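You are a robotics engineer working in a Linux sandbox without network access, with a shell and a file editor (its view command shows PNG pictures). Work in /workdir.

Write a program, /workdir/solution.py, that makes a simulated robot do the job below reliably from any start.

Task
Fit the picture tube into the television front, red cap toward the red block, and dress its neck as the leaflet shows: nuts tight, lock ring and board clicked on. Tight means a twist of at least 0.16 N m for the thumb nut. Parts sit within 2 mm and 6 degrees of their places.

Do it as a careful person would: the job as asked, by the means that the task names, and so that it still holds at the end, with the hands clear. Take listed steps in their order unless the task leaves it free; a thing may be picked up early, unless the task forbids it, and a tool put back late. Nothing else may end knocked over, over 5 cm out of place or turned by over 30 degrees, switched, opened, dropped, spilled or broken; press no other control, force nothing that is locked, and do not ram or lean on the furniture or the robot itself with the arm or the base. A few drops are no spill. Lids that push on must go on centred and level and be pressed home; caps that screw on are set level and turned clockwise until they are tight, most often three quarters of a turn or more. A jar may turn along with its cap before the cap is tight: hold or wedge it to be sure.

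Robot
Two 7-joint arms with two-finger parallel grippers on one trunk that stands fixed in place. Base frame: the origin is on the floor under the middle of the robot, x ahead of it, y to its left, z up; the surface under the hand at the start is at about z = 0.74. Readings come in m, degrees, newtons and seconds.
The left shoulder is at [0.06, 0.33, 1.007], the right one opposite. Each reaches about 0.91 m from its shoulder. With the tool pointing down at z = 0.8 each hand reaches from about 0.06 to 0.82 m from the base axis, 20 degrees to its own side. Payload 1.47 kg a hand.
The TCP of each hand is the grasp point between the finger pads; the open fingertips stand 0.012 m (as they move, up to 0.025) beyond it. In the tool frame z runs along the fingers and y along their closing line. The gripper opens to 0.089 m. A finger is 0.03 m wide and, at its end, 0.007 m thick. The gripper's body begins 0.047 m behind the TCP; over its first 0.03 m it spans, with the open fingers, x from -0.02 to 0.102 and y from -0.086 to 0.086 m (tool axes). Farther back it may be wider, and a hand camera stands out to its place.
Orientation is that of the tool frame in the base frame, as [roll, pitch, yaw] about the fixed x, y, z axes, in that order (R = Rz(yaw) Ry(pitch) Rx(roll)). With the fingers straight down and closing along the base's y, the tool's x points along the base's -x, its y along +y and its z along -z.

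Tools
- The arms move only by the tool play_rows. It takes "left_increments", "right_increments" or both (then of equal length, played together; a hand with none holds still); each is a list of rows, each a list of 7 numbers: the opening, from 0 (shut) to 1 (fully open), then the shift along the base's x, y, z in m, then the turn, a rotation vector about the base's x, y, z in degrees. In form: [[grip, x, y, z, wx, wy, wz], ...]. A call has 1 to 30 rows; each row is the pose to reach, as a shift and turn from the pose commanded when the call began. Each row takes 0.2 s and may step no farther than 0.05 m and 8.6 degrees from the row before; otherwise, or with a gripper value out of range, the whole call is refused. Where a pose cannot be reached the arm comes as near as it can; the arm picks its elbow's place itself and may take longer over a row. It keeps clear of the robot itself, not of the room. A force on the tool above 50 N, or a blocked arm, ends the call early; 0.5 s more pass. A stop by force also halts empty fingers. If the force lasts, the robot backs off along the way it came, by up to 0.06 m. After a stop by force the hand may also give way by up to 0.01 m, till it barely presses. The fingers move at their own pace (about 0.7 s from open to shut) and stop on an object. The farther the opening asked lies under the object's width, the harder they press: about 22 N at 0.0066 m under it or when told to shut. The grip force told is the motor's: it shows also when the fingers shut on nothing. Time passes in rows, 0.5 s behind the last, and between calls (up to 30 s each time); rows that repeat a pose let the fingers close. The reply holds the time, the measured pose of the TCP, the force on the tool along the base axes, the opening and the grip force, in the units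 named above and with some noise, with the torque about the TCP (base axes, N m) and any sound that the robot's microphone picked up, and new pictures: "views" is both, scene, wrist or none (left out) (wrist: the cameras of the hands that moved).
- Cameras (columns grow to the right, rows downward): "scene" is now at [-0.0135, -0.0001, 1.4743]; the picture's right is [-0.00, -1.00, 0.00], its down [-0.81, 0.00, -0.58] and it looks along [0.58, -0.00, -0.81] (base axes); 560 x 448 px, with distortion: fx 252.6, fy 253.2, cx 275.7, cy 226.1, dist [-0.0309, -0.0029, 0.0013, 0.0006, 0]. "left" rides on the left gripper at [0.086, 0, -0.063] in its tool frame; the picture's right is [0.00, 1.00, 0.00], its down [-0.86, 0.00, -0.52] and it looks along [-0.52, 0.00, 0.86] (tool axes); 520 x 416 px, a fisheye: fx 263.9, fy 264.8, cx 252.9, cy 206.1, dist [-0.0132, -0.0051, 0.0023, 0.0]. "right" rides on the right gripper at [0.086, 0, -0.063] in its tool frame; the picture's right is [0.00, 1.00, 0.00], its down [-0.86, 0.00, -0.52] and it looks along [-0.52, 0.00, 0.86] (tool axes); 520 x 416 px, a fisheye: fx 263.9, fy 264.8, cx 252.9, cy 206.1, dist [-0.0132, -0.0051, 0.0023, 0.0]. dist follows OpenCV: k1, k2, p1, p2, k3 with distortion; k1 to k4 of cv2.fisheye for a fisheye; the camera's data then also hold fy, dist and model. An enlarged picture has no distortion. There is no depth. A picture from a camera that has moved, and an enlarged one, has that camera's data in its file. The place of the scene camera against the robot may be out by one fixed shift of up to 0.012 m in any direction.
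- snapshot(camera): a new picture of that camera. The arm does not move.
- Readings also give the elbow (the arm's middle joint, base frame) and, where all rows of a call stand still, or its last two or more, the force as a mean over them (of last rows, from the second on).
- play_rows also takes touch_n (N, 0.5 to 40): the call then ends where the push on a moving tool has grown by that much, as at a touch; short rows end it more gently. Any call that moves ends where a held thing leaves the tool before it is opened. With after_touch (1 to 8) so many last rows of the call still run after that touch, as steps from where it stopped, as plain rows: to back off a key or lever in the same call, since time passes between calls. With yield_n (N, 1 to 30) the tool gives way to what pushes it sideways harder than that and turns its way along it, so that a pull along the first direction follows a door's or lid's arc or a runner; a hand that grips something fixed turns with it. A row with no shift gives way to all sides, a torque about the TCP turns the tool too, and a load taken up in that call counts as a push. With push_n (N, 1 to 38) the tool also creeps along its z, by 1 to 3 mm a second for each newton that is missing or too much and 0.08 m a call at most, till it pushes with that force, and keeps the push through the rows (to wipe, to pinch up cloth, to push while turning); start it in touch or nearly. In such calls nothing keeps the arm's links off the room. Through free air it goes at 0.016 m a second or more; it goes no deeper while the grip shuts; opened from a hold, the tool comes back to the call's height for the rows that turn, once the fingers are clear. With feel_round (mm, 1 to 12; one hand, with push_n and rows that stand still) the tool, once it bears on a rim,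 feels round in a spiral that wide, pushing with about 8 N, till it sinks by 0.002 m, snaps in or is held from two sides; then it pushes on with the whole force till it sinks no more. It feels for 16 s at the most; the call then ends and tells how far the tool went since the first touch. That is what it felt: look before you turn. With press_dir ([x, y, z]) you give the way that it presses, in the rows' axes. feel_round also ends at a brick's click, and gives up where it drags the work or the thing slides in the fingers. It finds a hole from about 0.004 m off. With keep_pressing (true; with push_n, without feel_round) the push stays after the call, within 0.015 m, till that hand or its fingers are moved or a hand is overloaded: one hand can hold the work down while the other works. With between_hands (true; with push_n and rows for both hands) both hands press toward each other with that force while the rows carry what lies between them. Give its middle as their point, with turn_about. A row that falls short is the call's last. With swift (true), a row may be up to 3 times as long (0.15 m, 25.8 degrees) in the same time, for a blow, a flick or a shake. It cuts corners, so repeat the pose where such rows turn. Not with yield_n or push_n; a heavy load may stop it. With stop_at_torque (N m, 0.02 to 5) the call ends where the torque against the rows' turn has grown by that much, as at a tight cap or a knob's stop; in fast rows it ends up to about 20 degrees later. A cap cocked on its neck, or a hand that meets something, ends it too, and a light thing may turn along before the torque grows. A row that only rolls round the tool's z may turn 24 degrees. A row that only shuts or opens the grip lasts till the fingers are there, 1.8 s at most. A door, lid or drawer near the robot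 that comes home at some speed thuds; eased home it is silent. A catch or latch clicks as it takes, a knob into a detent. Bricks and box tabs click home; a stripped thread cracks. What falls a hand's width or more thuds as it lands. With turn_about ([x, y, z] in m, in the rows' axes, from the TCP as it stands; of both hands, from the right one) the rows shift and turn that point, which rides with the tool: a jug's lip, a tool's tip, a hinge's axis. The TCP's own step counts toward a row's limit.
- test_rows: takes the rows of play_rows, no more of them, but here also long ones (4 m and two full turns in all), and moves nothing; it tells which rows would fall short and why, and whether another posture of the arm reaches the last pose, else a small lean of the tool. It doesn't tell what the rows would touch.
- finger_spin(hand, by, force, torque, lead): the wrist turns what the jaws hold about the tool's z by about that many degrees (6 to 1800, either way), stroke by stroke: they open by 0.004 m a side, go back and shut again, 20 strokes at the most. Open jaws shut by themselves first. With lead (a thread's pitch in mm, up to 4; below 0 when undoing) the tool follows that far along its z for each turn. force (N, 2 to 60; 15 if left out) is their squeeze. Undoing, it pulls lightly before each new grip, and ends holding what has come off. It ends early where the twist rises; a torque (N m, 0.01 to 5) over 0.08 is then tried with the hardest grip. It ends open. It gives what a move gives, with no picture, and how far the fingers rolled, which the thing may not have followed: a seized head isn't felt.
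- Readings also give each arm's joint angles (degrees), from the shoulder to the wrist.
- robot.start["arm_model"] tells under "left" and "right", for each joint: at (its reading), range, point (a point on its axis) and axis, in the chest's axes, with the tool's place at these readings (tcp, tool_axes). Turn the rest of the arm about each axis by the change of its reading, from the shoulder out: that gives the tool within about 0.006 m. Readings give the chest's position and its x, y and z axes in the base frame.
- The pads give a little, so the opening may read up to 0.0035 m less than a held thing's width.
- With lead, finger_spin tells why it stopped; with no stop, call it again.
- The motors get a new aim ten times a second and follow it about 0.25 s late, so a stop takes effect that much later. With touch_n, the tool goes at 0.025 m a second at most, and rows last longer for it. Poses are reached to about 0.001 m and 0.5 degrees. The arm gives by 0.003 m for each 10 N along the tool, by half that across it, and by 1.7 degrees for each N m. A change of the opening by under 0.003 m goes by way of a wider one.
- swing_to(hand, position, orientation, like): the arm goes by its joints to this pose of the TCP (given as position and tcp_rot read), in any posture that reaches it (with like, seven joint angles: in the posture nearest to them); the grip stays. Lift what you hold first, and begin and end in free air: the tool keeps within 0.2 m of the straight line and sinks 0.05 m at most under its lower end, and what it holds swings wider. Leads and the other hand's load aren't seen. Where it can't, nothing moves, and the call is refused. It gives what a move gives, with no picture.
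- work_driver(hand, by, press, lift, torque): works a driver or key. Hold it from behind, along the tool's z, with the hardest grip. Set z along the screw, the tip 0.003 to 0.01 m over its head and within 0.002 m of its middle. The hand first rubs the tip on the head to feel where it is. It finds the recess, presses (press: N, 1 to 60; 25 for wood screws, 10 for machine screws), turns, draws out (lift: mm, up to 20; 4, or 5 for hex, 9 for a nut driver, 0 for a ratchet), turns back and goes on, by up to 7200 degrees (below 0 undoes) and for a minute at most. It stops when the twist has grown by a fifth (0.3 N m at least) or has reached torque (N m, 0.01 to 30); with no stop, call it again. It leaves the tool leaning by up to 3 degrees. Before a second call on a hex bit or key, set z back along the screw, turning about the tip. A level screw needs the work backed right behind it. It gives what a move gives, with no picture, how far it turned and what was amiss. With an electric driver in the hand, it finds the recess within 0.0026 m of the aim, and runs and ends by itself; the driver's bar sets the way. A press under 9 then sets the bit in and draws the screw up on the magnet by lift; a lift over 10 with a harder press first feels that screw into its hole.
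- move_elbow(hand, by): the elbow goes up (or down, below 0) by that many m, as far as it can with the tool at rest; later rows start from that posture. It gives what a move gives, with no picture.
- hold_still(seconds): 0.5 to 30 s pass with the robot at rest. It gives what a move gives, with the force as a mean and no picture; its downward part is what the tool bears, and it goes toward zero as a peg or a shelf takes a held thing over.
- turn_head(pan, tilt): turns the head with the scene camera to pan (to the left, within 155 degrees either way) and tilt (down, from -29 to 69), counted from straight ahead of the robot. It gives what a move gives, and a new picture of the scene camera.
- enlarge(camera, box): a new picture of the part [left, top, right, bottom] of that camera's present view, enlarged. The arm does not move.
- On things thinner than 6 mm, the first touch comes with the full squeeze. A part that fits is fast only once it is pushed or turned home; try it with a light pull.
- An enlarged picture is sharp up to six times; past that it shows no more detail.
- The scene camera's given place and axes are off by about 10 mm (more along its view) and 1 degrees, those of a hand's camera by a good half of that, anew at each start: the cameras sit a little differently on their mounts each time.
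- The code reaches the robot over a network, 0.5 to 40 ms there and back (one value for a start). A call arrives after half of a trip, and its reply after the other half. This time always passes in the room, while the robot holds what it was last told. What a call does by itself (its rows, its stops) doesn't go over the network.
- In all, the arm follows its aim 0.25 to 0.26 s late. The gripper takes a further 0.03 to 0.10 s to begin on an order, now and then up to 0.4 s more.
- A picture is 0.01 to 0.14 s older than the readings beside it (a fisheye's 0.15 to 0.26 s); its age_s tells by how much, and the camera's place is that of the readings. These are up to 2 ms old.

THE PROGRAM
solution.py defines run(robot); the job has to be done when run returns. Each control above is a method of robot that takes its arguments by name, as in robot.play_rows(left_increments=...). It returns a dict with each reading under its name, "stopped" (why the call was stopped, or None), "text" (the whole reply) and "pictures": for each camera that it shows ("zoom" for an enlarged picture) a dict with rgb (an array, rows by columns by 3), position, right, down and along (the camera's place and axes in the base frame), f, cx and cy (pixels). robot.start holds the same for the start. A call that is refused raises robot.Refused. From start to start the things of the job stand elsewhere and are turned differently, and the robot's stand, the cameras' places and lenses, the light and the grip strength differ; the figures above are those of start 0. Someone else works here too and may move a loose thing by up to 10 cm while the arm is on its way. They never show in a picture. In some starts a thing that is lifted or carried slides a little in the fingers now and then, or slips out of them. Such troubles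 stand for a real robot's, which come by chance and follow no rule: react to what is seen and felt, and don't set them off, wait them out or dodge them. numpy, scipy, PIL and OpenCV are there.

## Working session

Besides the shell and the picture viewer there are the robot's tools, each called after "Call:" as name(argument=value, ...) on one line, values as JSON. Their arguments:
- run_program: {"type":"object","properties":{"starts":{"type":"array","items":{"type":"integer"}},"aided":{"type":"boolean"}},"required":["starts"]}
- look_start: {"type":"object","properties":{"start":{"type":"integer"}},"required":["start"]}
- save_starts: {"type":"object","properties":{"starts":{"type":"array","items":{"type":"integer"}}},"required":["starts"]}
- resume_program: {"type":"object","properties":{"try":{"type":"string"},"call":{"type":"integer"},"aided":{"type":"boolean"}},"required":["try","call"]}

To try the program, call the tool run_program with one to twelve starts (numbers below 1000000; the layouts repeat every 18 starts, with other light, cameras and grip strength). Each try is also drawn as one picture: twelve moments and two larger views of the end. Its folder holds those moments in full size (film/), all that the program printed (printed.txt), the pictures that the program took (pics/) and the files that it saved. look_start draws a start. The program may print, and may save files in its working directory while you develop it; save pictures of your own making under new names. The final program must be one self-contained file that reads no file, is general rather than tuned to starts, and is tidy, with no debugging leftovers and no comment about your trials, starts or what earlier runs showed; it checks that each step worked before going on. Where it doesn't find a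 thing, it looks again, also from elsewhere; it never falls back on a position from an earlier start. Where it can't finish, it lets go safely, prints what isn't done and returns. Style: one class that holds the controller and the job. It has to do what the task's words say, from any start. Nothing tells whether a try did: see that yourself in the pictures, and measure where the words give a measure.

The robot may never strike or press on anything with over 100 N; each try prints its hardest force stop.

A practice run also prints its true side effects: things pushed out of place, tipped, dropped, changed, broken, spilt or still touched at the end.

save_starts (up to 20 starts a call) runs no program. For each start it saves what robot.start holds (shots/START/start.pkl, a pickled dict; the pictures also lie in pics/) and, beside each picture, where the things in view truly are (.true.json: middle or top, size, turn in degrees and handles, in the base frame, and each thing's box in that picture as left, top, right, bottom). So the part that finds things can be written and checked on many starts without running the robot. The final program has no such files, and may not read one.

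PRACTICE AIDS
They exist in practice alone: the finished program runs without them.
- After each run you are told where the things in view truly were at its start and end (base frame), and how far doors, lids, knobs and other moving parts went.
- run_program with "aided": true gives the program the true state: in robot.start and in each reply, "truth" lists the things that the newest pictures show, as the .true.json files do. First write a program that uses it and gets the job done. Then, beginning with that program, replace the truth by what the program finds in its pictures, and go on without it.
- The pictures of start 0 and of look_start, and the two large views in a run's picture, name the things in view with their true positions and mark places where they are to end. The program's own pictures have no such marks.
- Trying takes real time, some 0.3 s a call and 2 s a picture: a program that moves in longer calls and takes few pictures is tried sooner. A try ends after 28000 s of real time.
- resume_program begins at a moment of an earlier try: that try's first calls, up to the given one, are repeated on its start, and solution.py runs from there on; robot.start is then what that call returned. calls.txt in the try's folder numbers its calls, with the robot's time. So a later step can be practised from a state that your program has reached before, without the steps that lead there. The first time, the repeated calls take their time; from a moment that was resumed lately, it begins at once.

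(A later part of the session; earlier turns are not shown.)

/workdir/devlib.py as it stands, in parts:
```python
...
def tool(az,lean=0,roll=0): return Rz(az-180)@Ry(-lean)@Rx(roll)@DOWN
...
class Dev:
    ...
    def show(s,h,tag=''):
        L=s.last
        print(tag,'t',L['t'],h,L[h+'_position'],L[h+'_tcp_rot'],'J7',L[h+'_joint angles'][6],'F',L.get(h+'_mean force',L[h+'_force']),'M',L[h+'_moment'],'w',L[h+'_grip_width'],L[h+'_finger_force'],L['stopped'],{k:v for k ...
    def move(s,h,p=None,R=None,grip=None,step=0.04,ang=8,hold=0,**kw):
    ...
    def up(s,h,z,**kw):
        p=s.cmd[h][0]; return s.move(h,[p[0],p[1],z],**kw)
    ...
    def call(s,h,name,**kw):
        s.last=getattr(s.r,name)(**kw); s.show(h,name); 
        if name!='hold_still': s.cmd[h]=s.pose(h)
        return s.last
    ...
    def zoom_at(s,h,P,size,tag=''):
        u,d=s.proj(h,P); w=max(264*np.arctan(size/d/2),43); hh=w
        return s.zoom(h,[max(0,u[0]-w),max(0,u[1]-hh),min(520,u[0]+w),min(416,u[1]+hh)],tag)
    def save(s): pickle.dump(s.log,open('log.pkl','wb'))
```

View /workdir/pics/m.png

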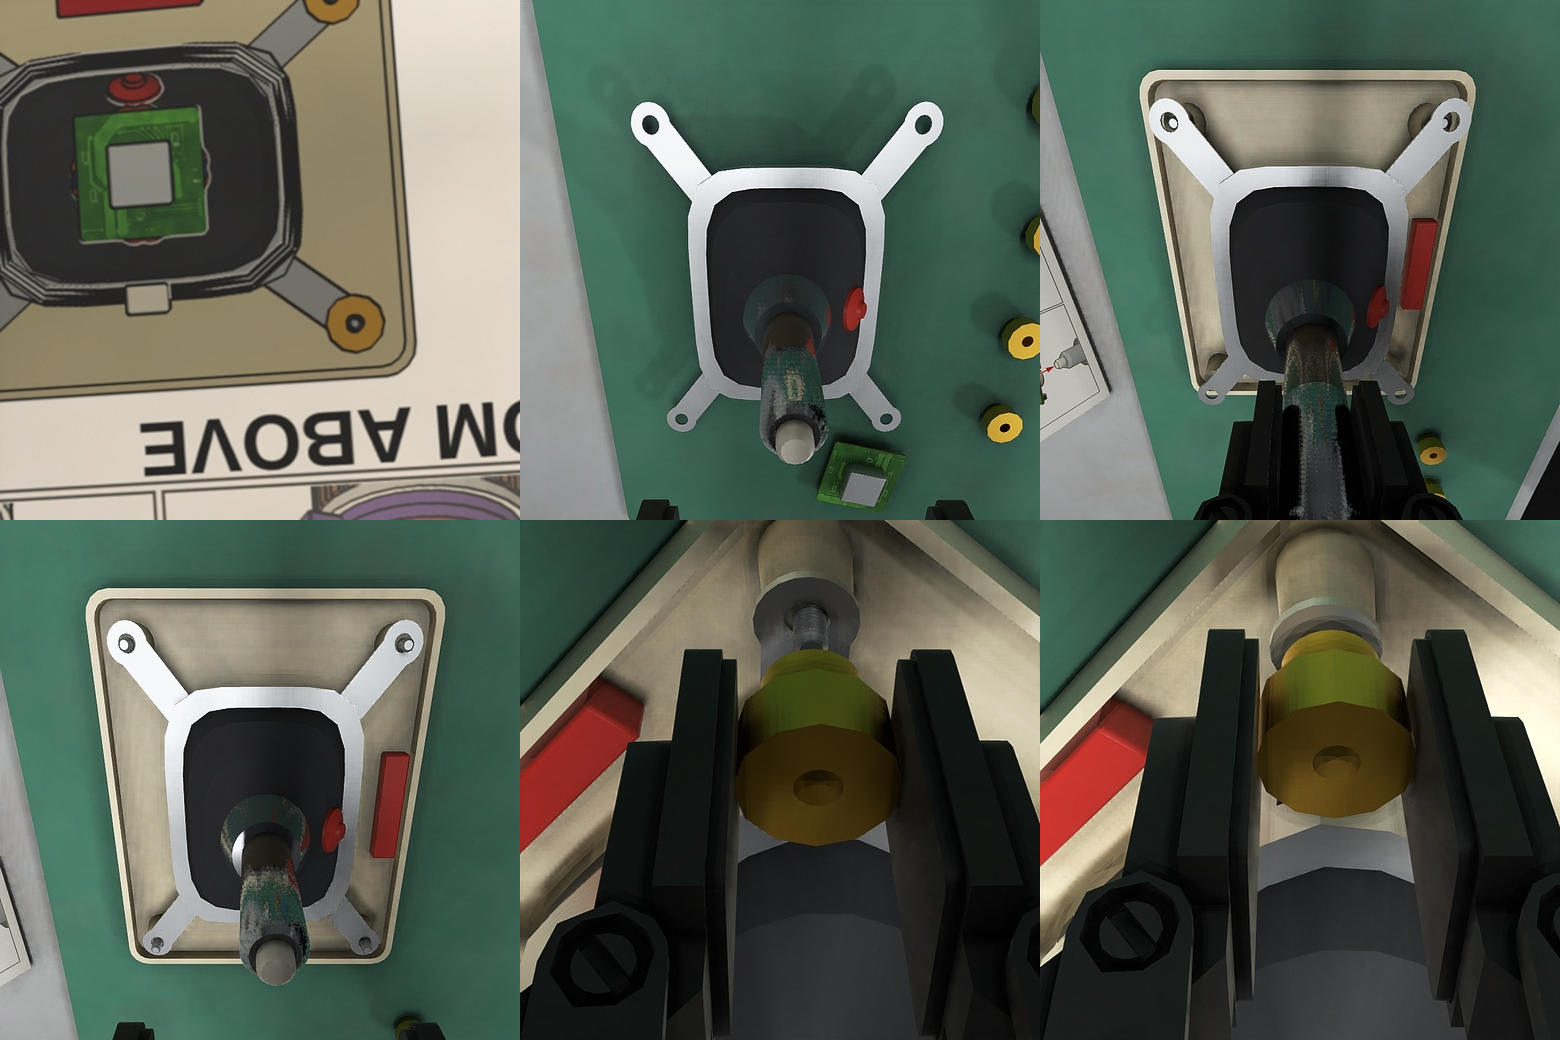

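Call:
resume_program(try="009_start3", call=47)

```text
start 3: the program ran to its end; ended at 101 s after 5 calls; force stops 0; side effects: none; picture: runs/010_start3/film.png
truly, at the start (base frame, m): television front middle [0.465, 0.015, 0.764], turned -90.0 degrees; picture tube middle [0.485, 0.275, 0.839], turned -90.0 degrees; degaussing coil middle [0.567, -0.4, 0.755], turned 65.0 degrees; deflection yoke middle [0.535, -0.2, 0.781], turned -90.0 degrees; purple magnet ring middle [0.34, -0.24, 0.756], turned 0.0 degrees; purple magnet ring middle [0.415, -0.31, 0.756], turned 0.0 degrees; red magnet ring middle [0.415, -0.17, 0.756], turned 0.0 degrees; red magnet ring middle [0.34, -0.31, 0.756], turned 0.0 degrees; blue magnet ring middle [0.415, -0.38, 0.756], turned 0.0 degrees; blue magnet ring middle [0.34, -0.17, 0.756], turned 0.0 degrees; spacer ring middle [0.415, -0.24, 0.756], turned -90.0 degrees; thumb nut middle [0.34, 0.365, 0.757], turned -90.0 degrees; thumb nut middle [0.34, 0.305, 0.757], turned -90.0 degrees; thumb nut middle [0.34, 0.245, 0.757], turned -90.0 degrees; thumb nut middle [0.352, 0.183, 0.757], turned -63.0 degrees; lock ring middle [0.34, -0.38, 0.753], turned -90.0 degrees
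truly, at the end (base frame, m): television front middle [0.419, -0.008, 0.764], turned -119.0 degrees; picture tube middle [0.417, -0.008, 0.843], turned -119.0 degrees; degaussing coil middle [0.567, -0.4, 0.755], turned 65.0 degrees; deflection yoke middle [0.535, -0.2, 0.781], turned -90.0 degrees; purple magnet ring middle [0.34, -0.24, 0.756], turned 0.0 degrees; purple magnet ring middle [0.415, -0.31, 0.756], turned 0.0 degrees; red magnet ring middle [0.415, -0.17, 0.756], turned 0.0 degrees; red magnet ring middle [0.34, -0.31, 0.756], turned 0.0 degrees; blue magnet ring middle [0.415, -0.38, 0.756], turned 0.0 degrees; blue magnet ring middle [0.34, -0.17, 0.756], turned 0.0 degrees; spacer ring middle [0.415, -0.24, 0.756], turned -90.0 degrees; thumb nut middle [0.34, 0.365, 0.757], turned -90.0 degrees; thumb nut middle [0.34, 0.305, 0.757], turned -90.0 degrees; thumb nut middle [0.401, 0.096, 0.788], turned -90.0 degrees; thumb nut middle [0.352, 0.183, 0.757], turned -63.0 degrees; lock ring middle [0.34, -0.38, 0.753], turned -90.0 degrees
err [ 0.2  1.1 -0.3] t 73.5 left [0.3987, 0.0985, 0.8111] [-179.8, -0.1, 129.8] J7 168.5 F [0.09, -0.59, -0.13] M [-0.01, 0.0, -0.01] w 0.036 0.0 None {}
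err [-0.1  0.2 -1. ] t 75.4 left [0.3984, 0.0976, 0.8104] [-179.9, -0.1, 90.5] J7 130.1 F [0.26, 0.12, -0.06] M [-0.02, 0.02, -0.01] w 0.036 0.0 None {}
 t 75.4 left [0.3984, 0.0976, 0.8104] [-179.9, -0.1, 90.5] J7 130.1 F [0.26, 0.12, -0.06] M [-0.02, 0.02, -0.01] w 0.036 0.0 None {}
finger_spin t 101.3 left [0.401, 0.0971, 0.8107] [179.8, 0.0, -67.1] J7 -26.2 F [0.27, 0.21, 0.16] M [0.02, -0.01, 0.02] w 0.0345 0.0 the twist at the wrist rose to the torque asked for {'fingers rolled': 180.0, 'strokes': 5}
t: 101.3
left_position: [0.401, 0.0971, 0.8107]
left_tcp_rot: [179.8, 0.0, -67.1]
left_force: [-0.4, -0.4, -0.6]
left_mean force: [0.27, 0.21, 0.16]
left_moment: [0.02, -0.01, 0.02]
left_grip_width: 0.0345
left_finger_force: 0.0
left_joint angles: [-13.0, 7.4, 46.8, 139.9, -9.0, 35.4, -26.2]
left_elbow: [0.1394, 0.3063, 1.2918]
right_position: [0.3293, -0.4509, 1.05]
right_tcp_rot: [-179.9, 0.0, 90.2]
right_force: [0.2, 0.1, 0.4]
right_mean force: [-0.02, -0.27, 0.04]
right_moment: [-0.02, 0.01, 0.02]
right_grip_width: 0.0886
right_finger_force: 0.0
right_joint angles: [31.4, -49.5, -36.6, 133.5, -26.9, 89.9, -84.4]
right_elbow: [-0.089, -0.46, 1.2319]
chest position: [-0.0002, 0.0001, 1.007]
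chest axes: [[1.0, 0.0, 0.0], [0.0, 1.0, 0.0], [0.0, 0.0, 1.0]]
head pan, tilt: [-0.2, 54.7]
fingers rolled: 180.0
strokes: 5
stopped: the twist at the wrist rose to the torque asked for
```

View /workdir/runs/010_start3/film.png

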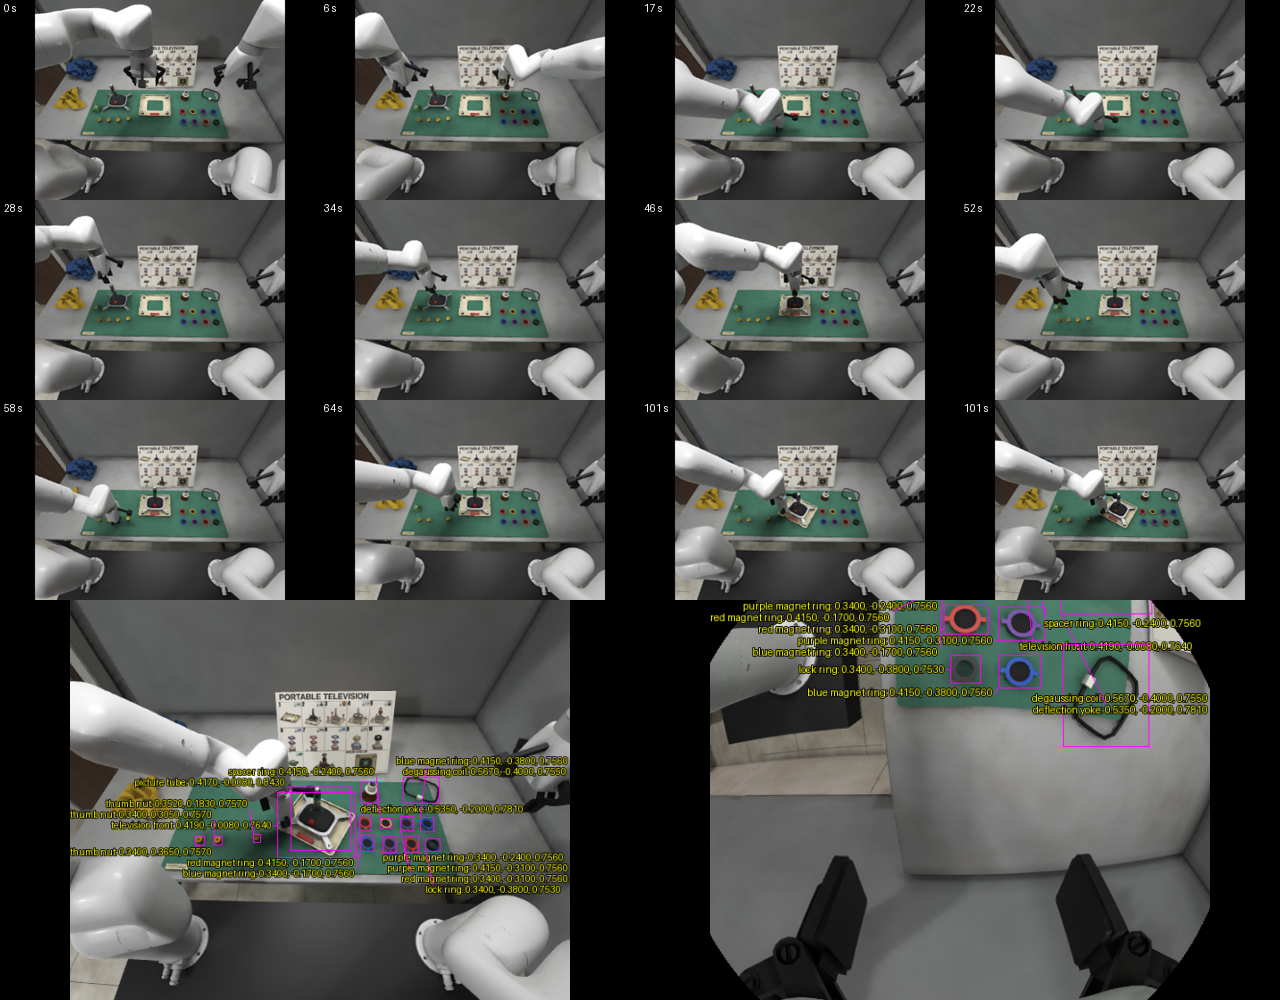

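```bash
cd /workdir; ls runs/010_start3 runs/010_start3/film runs/010_start3/pics; cat runs/010_start3/calls.txt | tail -8
```

```text
runs/010_start3:
calls.txt
film
film.png
log.pkl
pics
printed.txt
solution.py

runs/010_start3/film:
00_0s.png
01_6s.png
02_17s.png
03_22s.png
04_28s.png
05_34s.png
06_46s.png
07_52s.png
08_58s.png
09_64s.png
10_101s.png
11_101s.png

runs/010_start3/pics:
060_zoom.json
060_zoom.png
063_left.json
063_left.png
066_left.json
066_left.png
45 71.5 s play_rows
46 72.5 s hold_still
47 72.5 s enlarge
48 73.5 s play_rows
49 75.4 s play_rows
50 75.4 s snapshot
51 101.3 s finger_spin
52 101.3 s snapshot
```

```bash
cd /workdir; cat > e.py <<'EOF'
def truth(rep,names):
    T=rep.get('truth'); T=T['things'] if isinstance(T,dict) else T
    for t in T or []:
        if any(n in t['name'] for n in names): print('   T',t['name'],t['centre'],t['yaw'],t['tilt'])
def run(robot):
    d=Dev(robot); L='left';Rr='right'
    S=np.array([0.399,0.097,0])
    for k in range(14):
        r=d.move(L,None,tool(20),ang=16,stop_at_torque=0.15,hold=2)
        st=r['stopped']
        d.call(L,'hold_still',seconds=0.5)
        d.move(L,grip=0.36); d.move(L,None,tool(130),ang=23)
        if k%2==1 or st or k==0:
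            rep=robot.snapshot(camera=L)
            T=rep.get('truth'); T=T['things'] if isinstance(T,dict) else T
            print([(t['name'],t['centre'],t['yaw'],t['tilt']) for t in T if t['centre'][1]<0.12 and t['centre'][1]>-0.1])
            d.zoom_at(L,S+[0,0,0.785],0.07,'k%d'%k)
        if st: break
        d.move(L,grip=0)
    d.save()
EOF
cat devlib.py e.py > solution.py
```

```text
(no output)
```

Call:
resume_program(try="009_start3", call=47, aided=true)

```text
start 3: the program ran to its end; ended at 168 s after 86 calls; force stops 0; side effects: crt nut2 is still touched; picture: runs/011_start3/film.png
truly, at the start (base frame, m): television front middle [0.465, 0.015, 0.764], turned -90.0 degrees; picture tube middle [0.485, 0.275, 0.839], turned -90.0 degrees; degaussing coil middle [0.567, -0.4, 0.755], turned 65.0 degrees; deflection yoke middle [0.535, -0.2, 0.781], turned -90.0 degrees; purple magnet ring middle [0.34, -0.24, 0.756], turned 0.0 degrees; purple magnet ring middle [0.415, -0.31, 0.756], turned 0.0 degrees; red magnet ring middle [0.415, -0.17, 0.756], turned 0.0 degrees; red magnet ring middle [0.34, -0.31, 0.756], turned 0.0 degrees; blue magnet ring middle [0.415, -0.38, 0.756], turned 0.0 degrees; blue magnet ring middle [0.34, -0.17, 0.756], turned 0.0 degrees; spacer ring middle [0.415, -0.24, 0.756], turned -90.0 degrees; thumb nut middle [0.34, 0.365, 0.757], turned -90.0 degrees; thumb nut middle [0.34, 0.305, 0.757], turned -90.0 degrees; thumb nut middle [0.34, 0.245, 0.757], turned -90.0 degrees; thumb nut middle [0.352, 0.183, 0.757], turned -63.0 degrees; lock ring middle [0.34, -0.38, 0.753], turned -90.0 degrees
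truly, at the end (base frame, m): television front middle [0.464, 0.016, 0.764], turned -90.0 degrees; picture tube middle [0.465, 0.016, 0.843], turned -90.0 degrees; degaussing coil middle [0.567, -0.4, 0.755], turned 65.0 degrees; deflection yoke middle [0.535, -0.2, 0.781], turned -90.0 degrees; purple magnet ring middle [0.34, -0.24, 0.756], turned 0.0 degrees; purple magnet ring middle [0.415, -0.31, 0.756], turned 0.0 degrees; red magnet ring middle [0.415, -0.17, 0.756], turned 0.0 degrees; red magnet ring middle [0.34, -0.31, 0.756], turned 0.0 degrees; blue magnet ring middle [0.415, -0.38, 0.756], turned 0.0 degrees; blue magnet ring middle [0.34, -0.17, 0.756], turned 0.0 degrees; spacer ring middle [0.415, -0.24, 0.756], turned -90.0 degrees; thumb nut middle [0.34, 0.365, 0.757], turned -90.0 degrees; thumb nut middle [0.34, 0.305, 0.757], turned -90.0 degrees; thumb nut middle [0.399, 0.098, 0.785], turned -1.0 degrees; thumb nut middle [0.352, 0.183, 0.757], turned -63.0 degrees; lock ring middle [0.34, -0.38, 0.753], turned -90.0 degrees
 0.098, 0.785], -1.0, 0)]
err [ 0.4 -0.1  0.1] t 168.0 left [0.399, 0.0974, 0.8117] [179.9, 0.0, 130.3] J7 168.7 F [0.08, -0.87, -0.14] M [0.04, -0.03, 0.03] w 0.0229 26.2 None {'truth': [{'name': 'television front', 'centre': [0.464, 0.016, 0.764], 'size': [0.21, 0.175, 0.035], 'yaw': -90.0, 'tilt': 0, 'foot_top_z': [0.747, 0.782]}, {'name': 'picture tube', 'centre': [0.465, 0.016, 0.843], 'size': [0.183, 0.151, 0.185], 'yaw': -90.0, 'tilt': 0, 'foot_top_z': [0.751, 0.936]}, {'name': 'degaussing coil', 'centre': [0.567, -0.4, 0.755], 'size': [0.13, 0.109, 0.019], 'yaw': 65.0, 'tilt': 0, 'foot_top_z': [0.745, 0.765]}, {'name': 'deflection yoke', 'centre': [0.535, -0.2, 0.781], 'size': [0.057, 0.057, 0.068], 'yaw': -90.0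, 'tilt': 0, 'foot_top_z': [0.747, 0.815]}, {'name': 'purple magnet ring', 'centre': [0.34, -0.24, 0.756], 'size': [0.055, 0.041, 0.003], 'yaw': 0.0, 'tilt': 0, 'foot_top_z': [0.755, 0.758]}, {'name': 'purple magnet ring', 'centre': [0.415, -0.31, 0.756], 'size': [0.055, 0.041, 0.003], 'yaw': 0.0, 'tilt': 0, 'foot_top_z': [0.755, 0.758]}, {'name': 'red magnet ring', 'centre': [0.415, -0.17, 0.756], 'size': [0.055, 0.041, 0.003], 'yaw': 0.0, 'tilt': 0, 'foot_top_z': [0.755, 0.758]}, {'name': 'red magnet ring', 'centre': [0.34, -0.31, 0.756], 'size': [0.055, 0.041, 0.003], 'yaw': 0.0, 'tilt': 0, 'foot_top_z': [0.755, 0.758]}, {'name': 'blue magnet ring', 'centre': [0.415, -0.38, 0.756], 'size': [0.055, 0.041, 0.003], 'yaw': 0.0, 'tilt': 0, 'foot_top_z': [0.755, 0.758]}, {'name': 'blue magnet ring', 'centre': [0.34, -0.17, 0.756], 'size': [0.055, 0.041, 0.003], 'yaw': 0.0, 'tilt': 0, 'foot_top_z': [0.755, 0.758]}, {'name': 'spacer ring', 'centre': [0.415, -0.24, 0.756], 'size': [0.039, 0.039, 0.003], 'yaw': -90.0, 'tilt': 0, 'foot_top_z': [0.755, 0.758]}, {'name': 'thumb nut', 'centre': [0.34, 0.365, 0.757], 'size': [0.023, 0.023, 0.02], 'yaw': -90.0, 'tilt': 0, 'foot_top_z': [0.747, 0.767]}, {'name': 'thumb nut', 'centre': [0.34, 0.305, 0.757], 'size': [0.023, 0.023, 0.02], 'yaw': -90.0, 'tilt': 0, 'foot_top_z': [0.747, 0.767]}, {'name': 'thumb nut', 'centre': [0.399, 0.098, 0.785], 'size': [0.023, 0.023, 0.02], 'yaw': -1.0, 'tilt': 0, 'foot_top_z': [0.775, 0.795]}, {'name': 'thumb nut', 'centre': [0.352, 0.183, 0.757], 'size': [0.023, 0.023, 0.02], 'yaw': -63.0, 'tilt': 0, 'foot_top_z': [0.747, 0.767]}, {'name': 'lock ring', 'centre': [0.34, -0.38, 0.753], 'size': [0.038, 0.038, 0.013], 'yaw': -90.0, 'tilt': 0, 'foot_top_z': [0.747, 0.76]}]}
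```

```bash
cd /workdir; sed -i "s/k not in('t','text','stopped','pictures','arm_model')/k not in('t','text','stopped','pictures','arm_model','truth')/" devlib.py; sed -e "s/{'truth.*//" runs/011_start3/printed.txt | cut -c1-220 | grep -v "^err.*J7 16"; ls runs/011_start3/pics
```

```text
err [-0.4  0.4 -0.4] t 74.9 left [0.3982, 0.0979, 0.8112] [-180.0, 0.2, 20.3] J7 60.4 F [-0.56, -0.13, -0.19] M [0.03, 0.02, -0.01] w 0.0233 26.0 None 
hold_still t 75.9 left [0.3982, 0.0979, 0.8112] [-180.0, 0.2, 20.3] J7 60.4 F [-0.33, -0.3, -0.06] M [0.02, 0.02, 0.03] w 0.0233 26.1 None 
err [-0.4  0.4 -0.3] t 76.8 left [0.3982, 0.0979, 0.8113] [-180.0, 0.2, 20.3] J7 60.4 F [-0.03, -0.01, 0.41] M [0.0, 0.03, -0.02] w 0.0321 0.0 None 
[('television front', [0.464, 0.016, 0.764], -90.0, 0), ('picture tube', [0.465, 0.015, 0.843], -90.0, 0), ('thumb nut', [0.398, 0.098, 0.789], 21.0, 0)]
err [-0.2  0.4 -0.2] t 81.7 left [0.3984, 0.0979, 0.8114] [180.0, 0.3, 20.2] J7 60.6 F [-0.86, 2.44, 0.38] M [0.01, -0.01, 0.06] w 0.0212 25.9 None 
hold_still t 82.7 left [0.3984, 0.0979, 0.8114] [180.0, 0.3, 20.2] J7 60.6 F [-0.61, 2.45, 0.59] M [0.0, 0.02, 0.04] w 0.0212 26.3 None 
err [-0.1 -0.5  0. ] t 84.1 left [0.3985, 0.097, 0.8116] [180.0, 0.3, 20.2] J7 60.9 F [0.01, 0.59, -0.13] M [-0.02, -0.03, 0.0] w 0.0316 0.0 None 
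[('television front', [0.464, 0.016, 0.764], -90.0, 0), ('picture tube', [0.465, 0.015, 0.843], -90.0, 0), ('thumb nut', [0.399, 0.098, 0.788], -92.0, 0)]
err [-0.5  0.6 -0.5] t 88.9 left [0.3981, 0.0981, 0.8111] [-180.0, 0.2, 20.2] J7 60.4 F [-1.75, -0.33, -0.2] M [-0.02, 0.07, -0.03] w 0.0229 25.8 None 
hold_still t 89.9 left [0.3981, 0.0981, 0.8111] [-180.0, 0.2, 20.2] J7 60.4 F [-2.7, 0.03, 0.12] M [-0.05, 0.05, 0.0] w 0.0229 26.5 None 
err [0.1 0.2 0.6] t 90.8 left [0.3987, 0.0977, 0.8122] [179.9, 0.2, 20.2] J7 60.3 F [0.12, 0.24, -0.57] M [-0.02, -0.02, 0.0] w 0.032 0.0 None 
err [-0.1  0.7 -0.4] t 95.5 left [0.3985, 0.0982, 0.8112] [-180.0, -0.1, 20.0] J7 60.8 F [-0.45, 1.14, 0.28] M [-0.01, 0.01, -0.02] w 0.0213 25.9 None 
hold_still t 96.5 left [0.3985, 0.0982, 0.8112] [-180.0, -0.1, 20.1] J7 60.8 F [-0.26, 0.41, -0.07] M [-0.02, 0.01, -0.03] w 0.0213 26.7 None 
err [-0.1 -0.4 -0.6] t 97.9 left [0.3985, 0.0971, 0.811] [-180.0, -0.1, 20.1] J7 61.1 F [0.12, 0.03, 0.06] M [-0.02, -0.01, 0.02] w 0.0316 0.2 None 
[('television front', [0.464, 0.016, 0.764], -90.0, 0), ('picture tube', [0.465, 0.015, 0.843], -90.0, 0), ('thumb nut', [0.399, 0.098, 0.788], 43.0, 0)]
err [-0.5  0.5 -0.8] t 102.7 left [0.3981, 0.098, 0.8108] [-179.9, 0.1, 20.0] J7 60.7 F [-3.22, 2.33, 1.4] M [-0.07, 0.0, 0.04] w 0.0227 26.6 None 
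hold_still t 103.7 left [0.3981, 0.098, 0.8108] [-179.9, 0.1, 20.0] J7 60.7 F [-3.2, 2.59, 1.86] M [-0.01, -0.04, 0.03] w 0.0227 25.5 None 
err [-0.4  0.5 -0.7] t 105.0 left [0.3982, 0.098, 0.8109] [-179.9, 0.1, 19.9] J7 60.4 F [-0.36, 0.35, -0.31] M [-0.01, -0.01, 0.0] w 0.0319 0.1 None 
err [-0.4  0.7 -0.5] t 109.7 left [0.3982, 0.0982, 0.8111] [179.9, -0.1, 19.8] J7 60.1 F [-2.99, 0.44, 1.11] M [-0.05, -0.05, 0.02] w 0.0213 25.3 None 
hold_still t 110.7 left [0.3983, 0.0982, 0.8111] [179.9, -0.1, 19.8] J7 60.1 F [-2.91, 0.37, 0.92] M [-0.04, 0.0, 0.04] w 0.0213 26.3 None 
err [ 0.7  0.5 -0.4] t 111.6 left [0.3993, 0.098, 0.8112] [179.9, -0.1, 20.3] J7 60.6 F [-0.39, 0.08, 0.32] M [0.04, -0.01, -0.04] w 0.0317 0.0 None 
[('television front', [0.465, 0.016, 0.764], -90.0, 0), ('picture tube', [0.465, 0.015, 0.843], -90.0, 0), ('thumb nut', [0.399, 0.098, 0.787], 177.0, 0)]
err [-0.8  0.4 -0.7] t 116.3 left [0.3978, 0.0979, 0.8109] [180.0, 0.1, 20.0] J7 60.3 F [-2.61, 0.51, 1.4] M [-0.02, 0.0, -0.01] w 0.0226 25.7 None 
hold_still t 117.3 left [0.3978, 0.0979, 0.8109] [180.0, 0.1, 20.0] J7 60.3 F [-2.57, 0.86, 1.23] M [0.01, 0.02, 0.0] w 0.0226 25.9 None 
err [-0.2  0.1 -0.2] t 118.2 left [0.3984, 0.0976, 0.8114] [180.0, 0.1, 20.1] J7 60.4 F [-0.47, 0.21, 0.09] M [-0.05, 0.0, -0.01] w 0.0319 0.0 None 
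err [-0.3  0.5  0. ] t 123.0 left [0.3983, 0.098, 0.8116] [179.9, 0.3, 20.0] J7 59.9 F [-0.29, 0.18, -0.06] M [-0.02, 0.0, -0.01] w 0.0215 25.9 None 
hold_still t 124.0 left [0.3983, 0.098, 0.8116] [179.9, 0.3, 20.0] J7 59.9 F [-0.25, 0.34, -0.16] M [-0.03, -0.01, 0.03] w 0.0215 25.4 None 
err [-0.3  0.5  0. ] t 124.9 left [0.3983, 0.098, 0.8116] [179.9, 0.3, 20.0] J7 59.9 F [-0.13, 0.03, 0.3] M [0.0, 0.04, 0.01] w 0.0317 0.1 None 
[('television front', [0.464, 0.016, 0.764], -90.0, 0), ('picture tube', [0.465, 0.015, 0.843], -90.0, 0), ('thumb nut', [0.399, 0.098, 0.786], -47.0, 0)]
err [-0.1  1.1 -0.8] t 129.6 left [0.3985, 0.0986, 0.8108] [179.8, 0.2, 20.3] J7 60.0 F [-0.2, 0.3, 0.37] M [-0.06, 0.04, -0.02] w 0.0226 25.5 None 
hold_still t 130.6 left [0.3985, 0.0986, 0.8108] [179.8, 0.2, 20.3] J7 60.1 F [-0.35, 0.14, -0.18] M [-0.01, 0.02, -0.04] w 0.0226 26.3 None 
err [-0.1  1.1 -0.7] t 131.5 left [0.3985, 0.0986, 0.8109] [179.7, 0.2, 20.3] J7 60.1 F [0.18, -0.12, -0.13] M [-0.02, 0.0, 0.01] w 0.032 0.0 None 
err [-0.3  0.7 -0.5] t 136.3 left [0.3983, 0.0982, 0.8111] [-179.9, 0.0, 19.8] J7 60.3 F [-0.09, 2.69, 0.74] M [0.0, 0.01, 0.0] w 0.0217 25.9 None 
hold_still t 137.3 left [0.3983, 0.0982, 0.8111] [-179.9, 0.0, 19.8] J7 60.3 F [-0.17, 2.64, 0.69] M [-0.01, 0.0, 0.06] w 0.0217 25.8 None 
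err [-0.2 -0.6 -0.1] t 138.2 left [0.3984, 0.0969, 0.8115] [-179.9, 0.0, 20.3] J7 61.0 F [-0.03, 0.63, 0.01] M [0.0, -0.03, 0.02] w 0.0316 0.0 None 
[('television front', [0.465, 0.016, 0.764], -90.0, 0), ('picture tube', [0.465, 0.016, 0.843], -90.0, 0), ('thumb nut', [0.399, 0.098, 0.786], 89.0, 0)]
err [-0.2  0.6 -0.5] t 143.1 left [0.3984, 0.0981, 0.8111] [-179.8, 0.2, 20.2] J7 60.3 F [0.23, 3.65, 0.1] M [0.02, 0.0, 0.02] w 0.023 25.4 None 
hold_still t 144.1 left [0.3984, 0.0981, 0.8111] [-179.8, 0.2, 20.2] J7 60.3 F [0.11, 3.42, 0.17] M [0.04, 0.01, 0.03] w 0.023 25.9 None 
err [-0.1 -0.6 -0.4] t 145.0 left [0.3985, 0.0969, 0.8112] [-179.9, 0.2, 20.1] J7 60.5 F [0.11, 0.67, -0.11] M [0.0, -0.03, -0.02] w 0.0319 0.1 None 
err [-0.4  0.5 -1. ] t 149.9 left [0.3982, 0.098, 0.8106] [-179.9, 0.0, 20.1] J7 60.4 F [-0.26, 2.71, -0.16] M [-0.01, -0.02, 0.01] w 0.0216 25.9 None 
hold_still t 150.9 left [0.3982, 0.098, 0.8106] [-179.9, 0.0, 20.1] J7 60.4 F [-0.18, 2.66, 0.08] M [0.0, -0.04, -0.01] w 0.0216 26.2 None 
err [-0.2 -0.6  0.1] t 151.9 left [0.3984, 0.0969, 0.8117] [-179.9, 0.0, 20.1] J7 60.4 F [0.09, 0.67, -0.61] M [0.01, 0.01, -0.01] w 0.0316 0.1 None 
[('television front', [0.465, 0.016, 0.764], -90.0, 0), ('picture tube', [0.465, 0.016, 0.843], -90.0, 0), ('thumb nut', [0.399, 0.098, 0.785], -135.0, 0)]
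err [-0.5  0.6 -0.1] t 156.6 left [0.3981, 0.0981, 0.8115] [-179.9, 0.1, 20.3] J7 60.4 F [-0.2, 0.94, -0.18] M [-0.02, 0.02, -0.04] w 0.0227 26.6 None 
hold_still t 157.6 left [0.3981, 0.0981, 0.8115] [-179.9, 0.1, 20.3] J7 60.5 F [-0.43, 0.54, 0.15] M [0.0, 0.0, 0.0] w 0.0227 26.1 None 
err [-0.4  0.6 -0.1] t 158.5 left [0.3982, 0.0981, 0.8115] [-179.9, 0.1, 20.4] J7 60.5 F [-0.02, 0.19, 0.22] M [-0.01, 0.02, -0.03] w 0.032 0.0 None 
err [-0.3  0.5 -0.6] t 163.6 left [0.3983, 0.098, 0.811] [-179.9, 0.3, 20.1] J7 59.9 F [-2.45, 0.15, 0.07] M [-0.02, 0.05, 0.0] w 0.0217 25.8 None 
hold_still t 164.6 left [0.3983, 0.098, 0.811] [-179.9, 0.3, 20.1] J7 59.9 F [-2.61, 0.13, 0.13] M [0.03, 0.02, 0.01] w 0.0217 25.9 None 
err [ 0.6  0.4 -0.1] t 165.5 left [0.3992, 0.0979, 0.8115] [179.9, -0.2, 20.1] J7 60.2 F [-0.75, 0.3, -0.47] M [-0.02, -0.03, 0.0] w 0.0314 0.0 None 
[('television front', [0.464, 0.016, 0.764], -90.0, 0), ('picture tube', [0.465, 0.016, 0.843], -90.0, 0), ('thumb nut', [0.399, 0.098, 0.785], -1.0, 0)]
061_zoom.json
061_zoom.png
067_left.json
067_left.png
068_zoom.json
068_zoom.png
075_left.json
075_left.png
076_zoom.json
076_zoom.png
089_left.json
089_left.png
090_zoom.json
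090_zoom.png
103_left.json
103_left.png
104_zoom.json
104_zoom.png
117_left.json
117_left.png
118_zoom.json
118_zoom.png
131_left.json
131_left.png
132_zoom.json
132_zoom.png
145_left.json
145_left.png
146_zoom.json
146_zoom.png
158_left.json
158_left.png
159_zoom.json
159_zoom.png
```

```bash
cd /workdir; tail -3 runs/011_start3/calls.txt; cat > e.py <<'EOF'
def tr(robot,L):
    rep=robot.snapshot(camera=L)
    T=rep.get('truth'); T=T['things'] if isinstance(T,dict) else T
    print('   TRUTH',[(t['name'],t['centre'],t['yaw'],t['tilt']) for t in T if t['centre'][1]<0.12 and t['centre'][1]>-0.1])
def run(robot):
    d=Dev(robot); L='left';Rr='right'
    S=np.array([0.399,0.097,0])
    d.move(L,grip=0.36); d.up(L,0.808); d.move(L,grip=0)
    for k in range(10):
        r=d.move(L,None,tool(20),ang=12,stop_at_torque=0.12,hold=2)
        st=r['stopped']
        if st: print(r['text']); break
        d.move(L,grip=0.36); d.move(L,None,tool(130),ang=23)
        d.move(L,grip=0)
    for k in range(4): d.call(L,'hold_still',seconds=0.5)
    tr(robot,L)
    d.move(L,grip=0.36); d.move(L,None,tool(130),ang=23);d.move(L,grip=0,hold=2)
    for k in range(20):
        d.move(L,None,tool(130-3*(k+1)),ang=1.5,hold=2)
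        if k%5==4: tr(robot,L)
        if 'crack' in d.last['text']: print(d.last['text']); break
    d.save()
EOF
cat devlib.py e.py > solution.py
```

```text
131 167.1 s snapshot
132 167.1 s enlarge
133 168.0 s play_rows
```

Call:
resume_program(try="011_start3", call=133, aided=true)

```text
start 3: the program ran to its end; ended at 239 s after 56 calls; force stops 0; side effects: crt nut2 is still touched; picture: runs/012_start3/film.png
truly, at the start (base frame, m): television front middle [0.465, 0.015, 0.764], turned -90.0 degrees; picture tube middle [0.485, 0.275, 0.839], turned -90.0 degrees; degaussing coil middle [0.567, -0.4, 0.755], turned 65.0 degrees; deflection yoke middle [0.535, -0.2, 0.781], turned -90.0 degrees; purple magnet ring middle [0.34, -0.24, 0.756], turned 0.0 degrees; purple magnet ring middle [0.415, -0.31, 0.756], turned 0.0 degrees; red magnet ring middle [0.415, -0.17, 0.756], turned 0.0 degrees; red magnet ring middle [0.34, -0.31, 0.756], turned 0.0 degrees; blue magnet ring middle [0.415, -0.38, 0.756], turned 0.0 degrees; blue magnet ring middle [0.34, -0.17, 0.756], turned 0.0 degrees; spacer ring middle [0.415, -0.24, 0.756], turned -90.0 degrees; thumb nut middle [0.34, 0.365, 0.757], turned -90.0 degrees; thumb nut middle [0.34, 0.305, 0.757], turned -90.0 degrees; thumb nut middle [0.34, 0.245, 0.757], turned -90.0 degrees; thumb nut middle [0.352, 0.183, 0.757], turned -63.0 degrees; lock ring middle [0.34, -0.38, 0.753], turned -90.0 degrees
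truly, at the end (base frame, m): television front middle [0.464, 0.016, 0.764], turned -90.0 degrees; picture tube middle [0.465, 0.016, 0.843], turned -90.0 degrees; degaussing coil middle [0.567, -0.4, 0.755], turned 65.0 degrees; deflection yoke middle [0.535, -0.2, 0.781], turned -90.0 degrees; purple magnet ring middle [0.34, -0.24, 0.756], turned 0.0 degrees; purple magnet ring middle [0.415, -0.31, 0.756], turned 0.0 degrees; red magnet ring middle [0.415, -0.17, 0.756], turned 0.0 degrees; red magnet ring middle [0.34, -0.31, 0.756], turned 0.0 degrees; blue magnet ring middle [0.415, -0.38, 0.756], turned 0.0 degrees; blue magnet ring middle [0.34, -0.17, 0.756], turned 0.0 degrees; spacer ring middle [0.415, -0.24, 0.756], turned -90.0 degrees; thumb nut middle [0.34, 0.365, 0.757], turned -90.0 degrees; thumb nut middle [0.34, 0.305, 0.757], turned -90.0 degrees; thumb nut middle [0.398, 0.098, 0.783], turned 106.0 degrees; thumb nut middle [0.352, 0.183, 0.757], turned -63.0 degrees; lock ring middle [0.34, -0.38, 0.753], turned -90.0 degrees
0228 26.5 None {}
err [-0.1  0.3  0. ] t 222.0 left [0.3981, 0.0982, 0.8084] [179.9, 0.0, 106.8] J7 145.3 F [0.27, -0.09, 0.0] M [0.0, 0.01, 0.05] w 0.0228 25.9 None {}
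err [-0.1  0.3  0. ] t 223.3 left [0.3981, 0.0982, 0.8084] [179.9, 0.0, 103.5] J7 142.0 F [0.34, 0.02, -0.28] M [0.03, -0.06, 0.05] w 0.0228 26.3 None {}
err [-0.1  0.3  0. ] t 224.8 left [0.3981, 0.0982, 0.8084] [180.0, 0.0, 100.7] J7 139.2 F [-0.01, -0.18, 0.18] M [-0.01, 0.02, -0.01] w 0.0226 25.3 None {}
   TRUTH [('television front', [0.464, 0.016, 0.764], -90.0, 0), ('picture tube', [0.465, 0.016, 0.843], -90.0, 0), ('thumb nut', [0.398, 0.098, 0.783], 112.0, 0)]
err [0. 0. 0.] t 226.3 left [0.3982, 0.0979, 0.8084] [180.0, 0.0, 97.5] J7 136.1 F [-0.12, -0.09, -0.02] M [0.02, -0.04, -0.06] w 0.0226 25.8 None {}
err [0.  0.1 0. ] t 227.8 left [0.3982, 0.098, 0.8084] [180.0, -0.1, 94.3] J7 132.9 F [-0.16, 2.21, 0.62] M [0.05, 0.01, -0.06] w 0.0219 26.2 None {}
err [-0.1  0.  -0.1] t 229.4 left [0.3981, 0.0979, 0.8083] [180.0, -0.1, 91.6] J7 130.4 F [0.0, -0.18, -0.19] M [-0.01, -0.02, 0.05] w 0.0218 25.9 None {}
err [-0.1  0.2 -0.1] t 230.7 left [0.3981, 0.0981, 0.8083] [-180.0, -0.1, 88.8] J7 127.5 F [0.0, 0.19, 0.15] M [0.01, 0.0, 0.16] w 0.0211 26.2 None {}
err [-0.1  0.2 -0.1] t 232.2 left [0.3981, 0.0981, 0.8083] [-179.9, -0.2, 85.9] J7 124.7 F [0.12, 2.38, 0.44] M [0.02, 0.0, 0.24] w 0.0218 25.6 None {}
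   TRUTH [('television front', [0.464, 0.016, 0.764], -90.0, 0), ('picture tube', [0.465, 0.016, 0.843], -90.0, 0), ('thumb nut', [0.398, 0.098, 0.783], 110.0, 0)]
err [-0.1  0.  -0.2] t 233.5 left [0.3981, 0.0979, 0.8082] [-179.9, -0.3, 83.0] J7 122.2 F [0.38, 2.78, 0.23] M [-0.01, -0.05, 0.24] w 0.0218 26.0 None {}
err [-0.2 -0.3 -0.2] t 235.0 left [0.398, 0.0976, 0.8082] [-179.9, -0.1, 79.8] J7 118.8 F [0.32, 0.56, -0.04] M [0.02, -0.03, 0.25] w 0.0223 25.8 None {}
err [-0.2 -0.4 -0.2] t 236.3 left [0.398, 0.0975, 0.8082] [-179.7, -0.1, 77.1] J7 116.0 F [-2.67, 0.15, 0.43] M [-0.07, 0.02, 0.31] w 0.0223 26.2 None {}
err [-0.2 -0.3 -0.2] t 237.6 left [0.398, 0.0976, 0.8082] [-179.8, -0.2, 73.8] J7 112.9 F [-0.9, 0.3, -0.17] M [-0.04, 0.01, 0.23] w 0.0223 26.2 None {}
err [-0.2 -0.2 -0.2] t 239.1 left [0.398, 0.0977, 0.8082] [-179.8, -0.2, 70.9] J7 110.1 F [-0.45, 0.06, 0.34] M [-0.03, -0.03, 0.19] w 0.0223 26.0 None {}
   TRUTH [('television front', [0.464, 0.016, 0.764], -90.0, 0), ('picture tube', [0.465, 0.016, 0.843], -90.0, 0), ('thumb nut', [0.398, 0.098, 0.783], 106.0, 0)]
```

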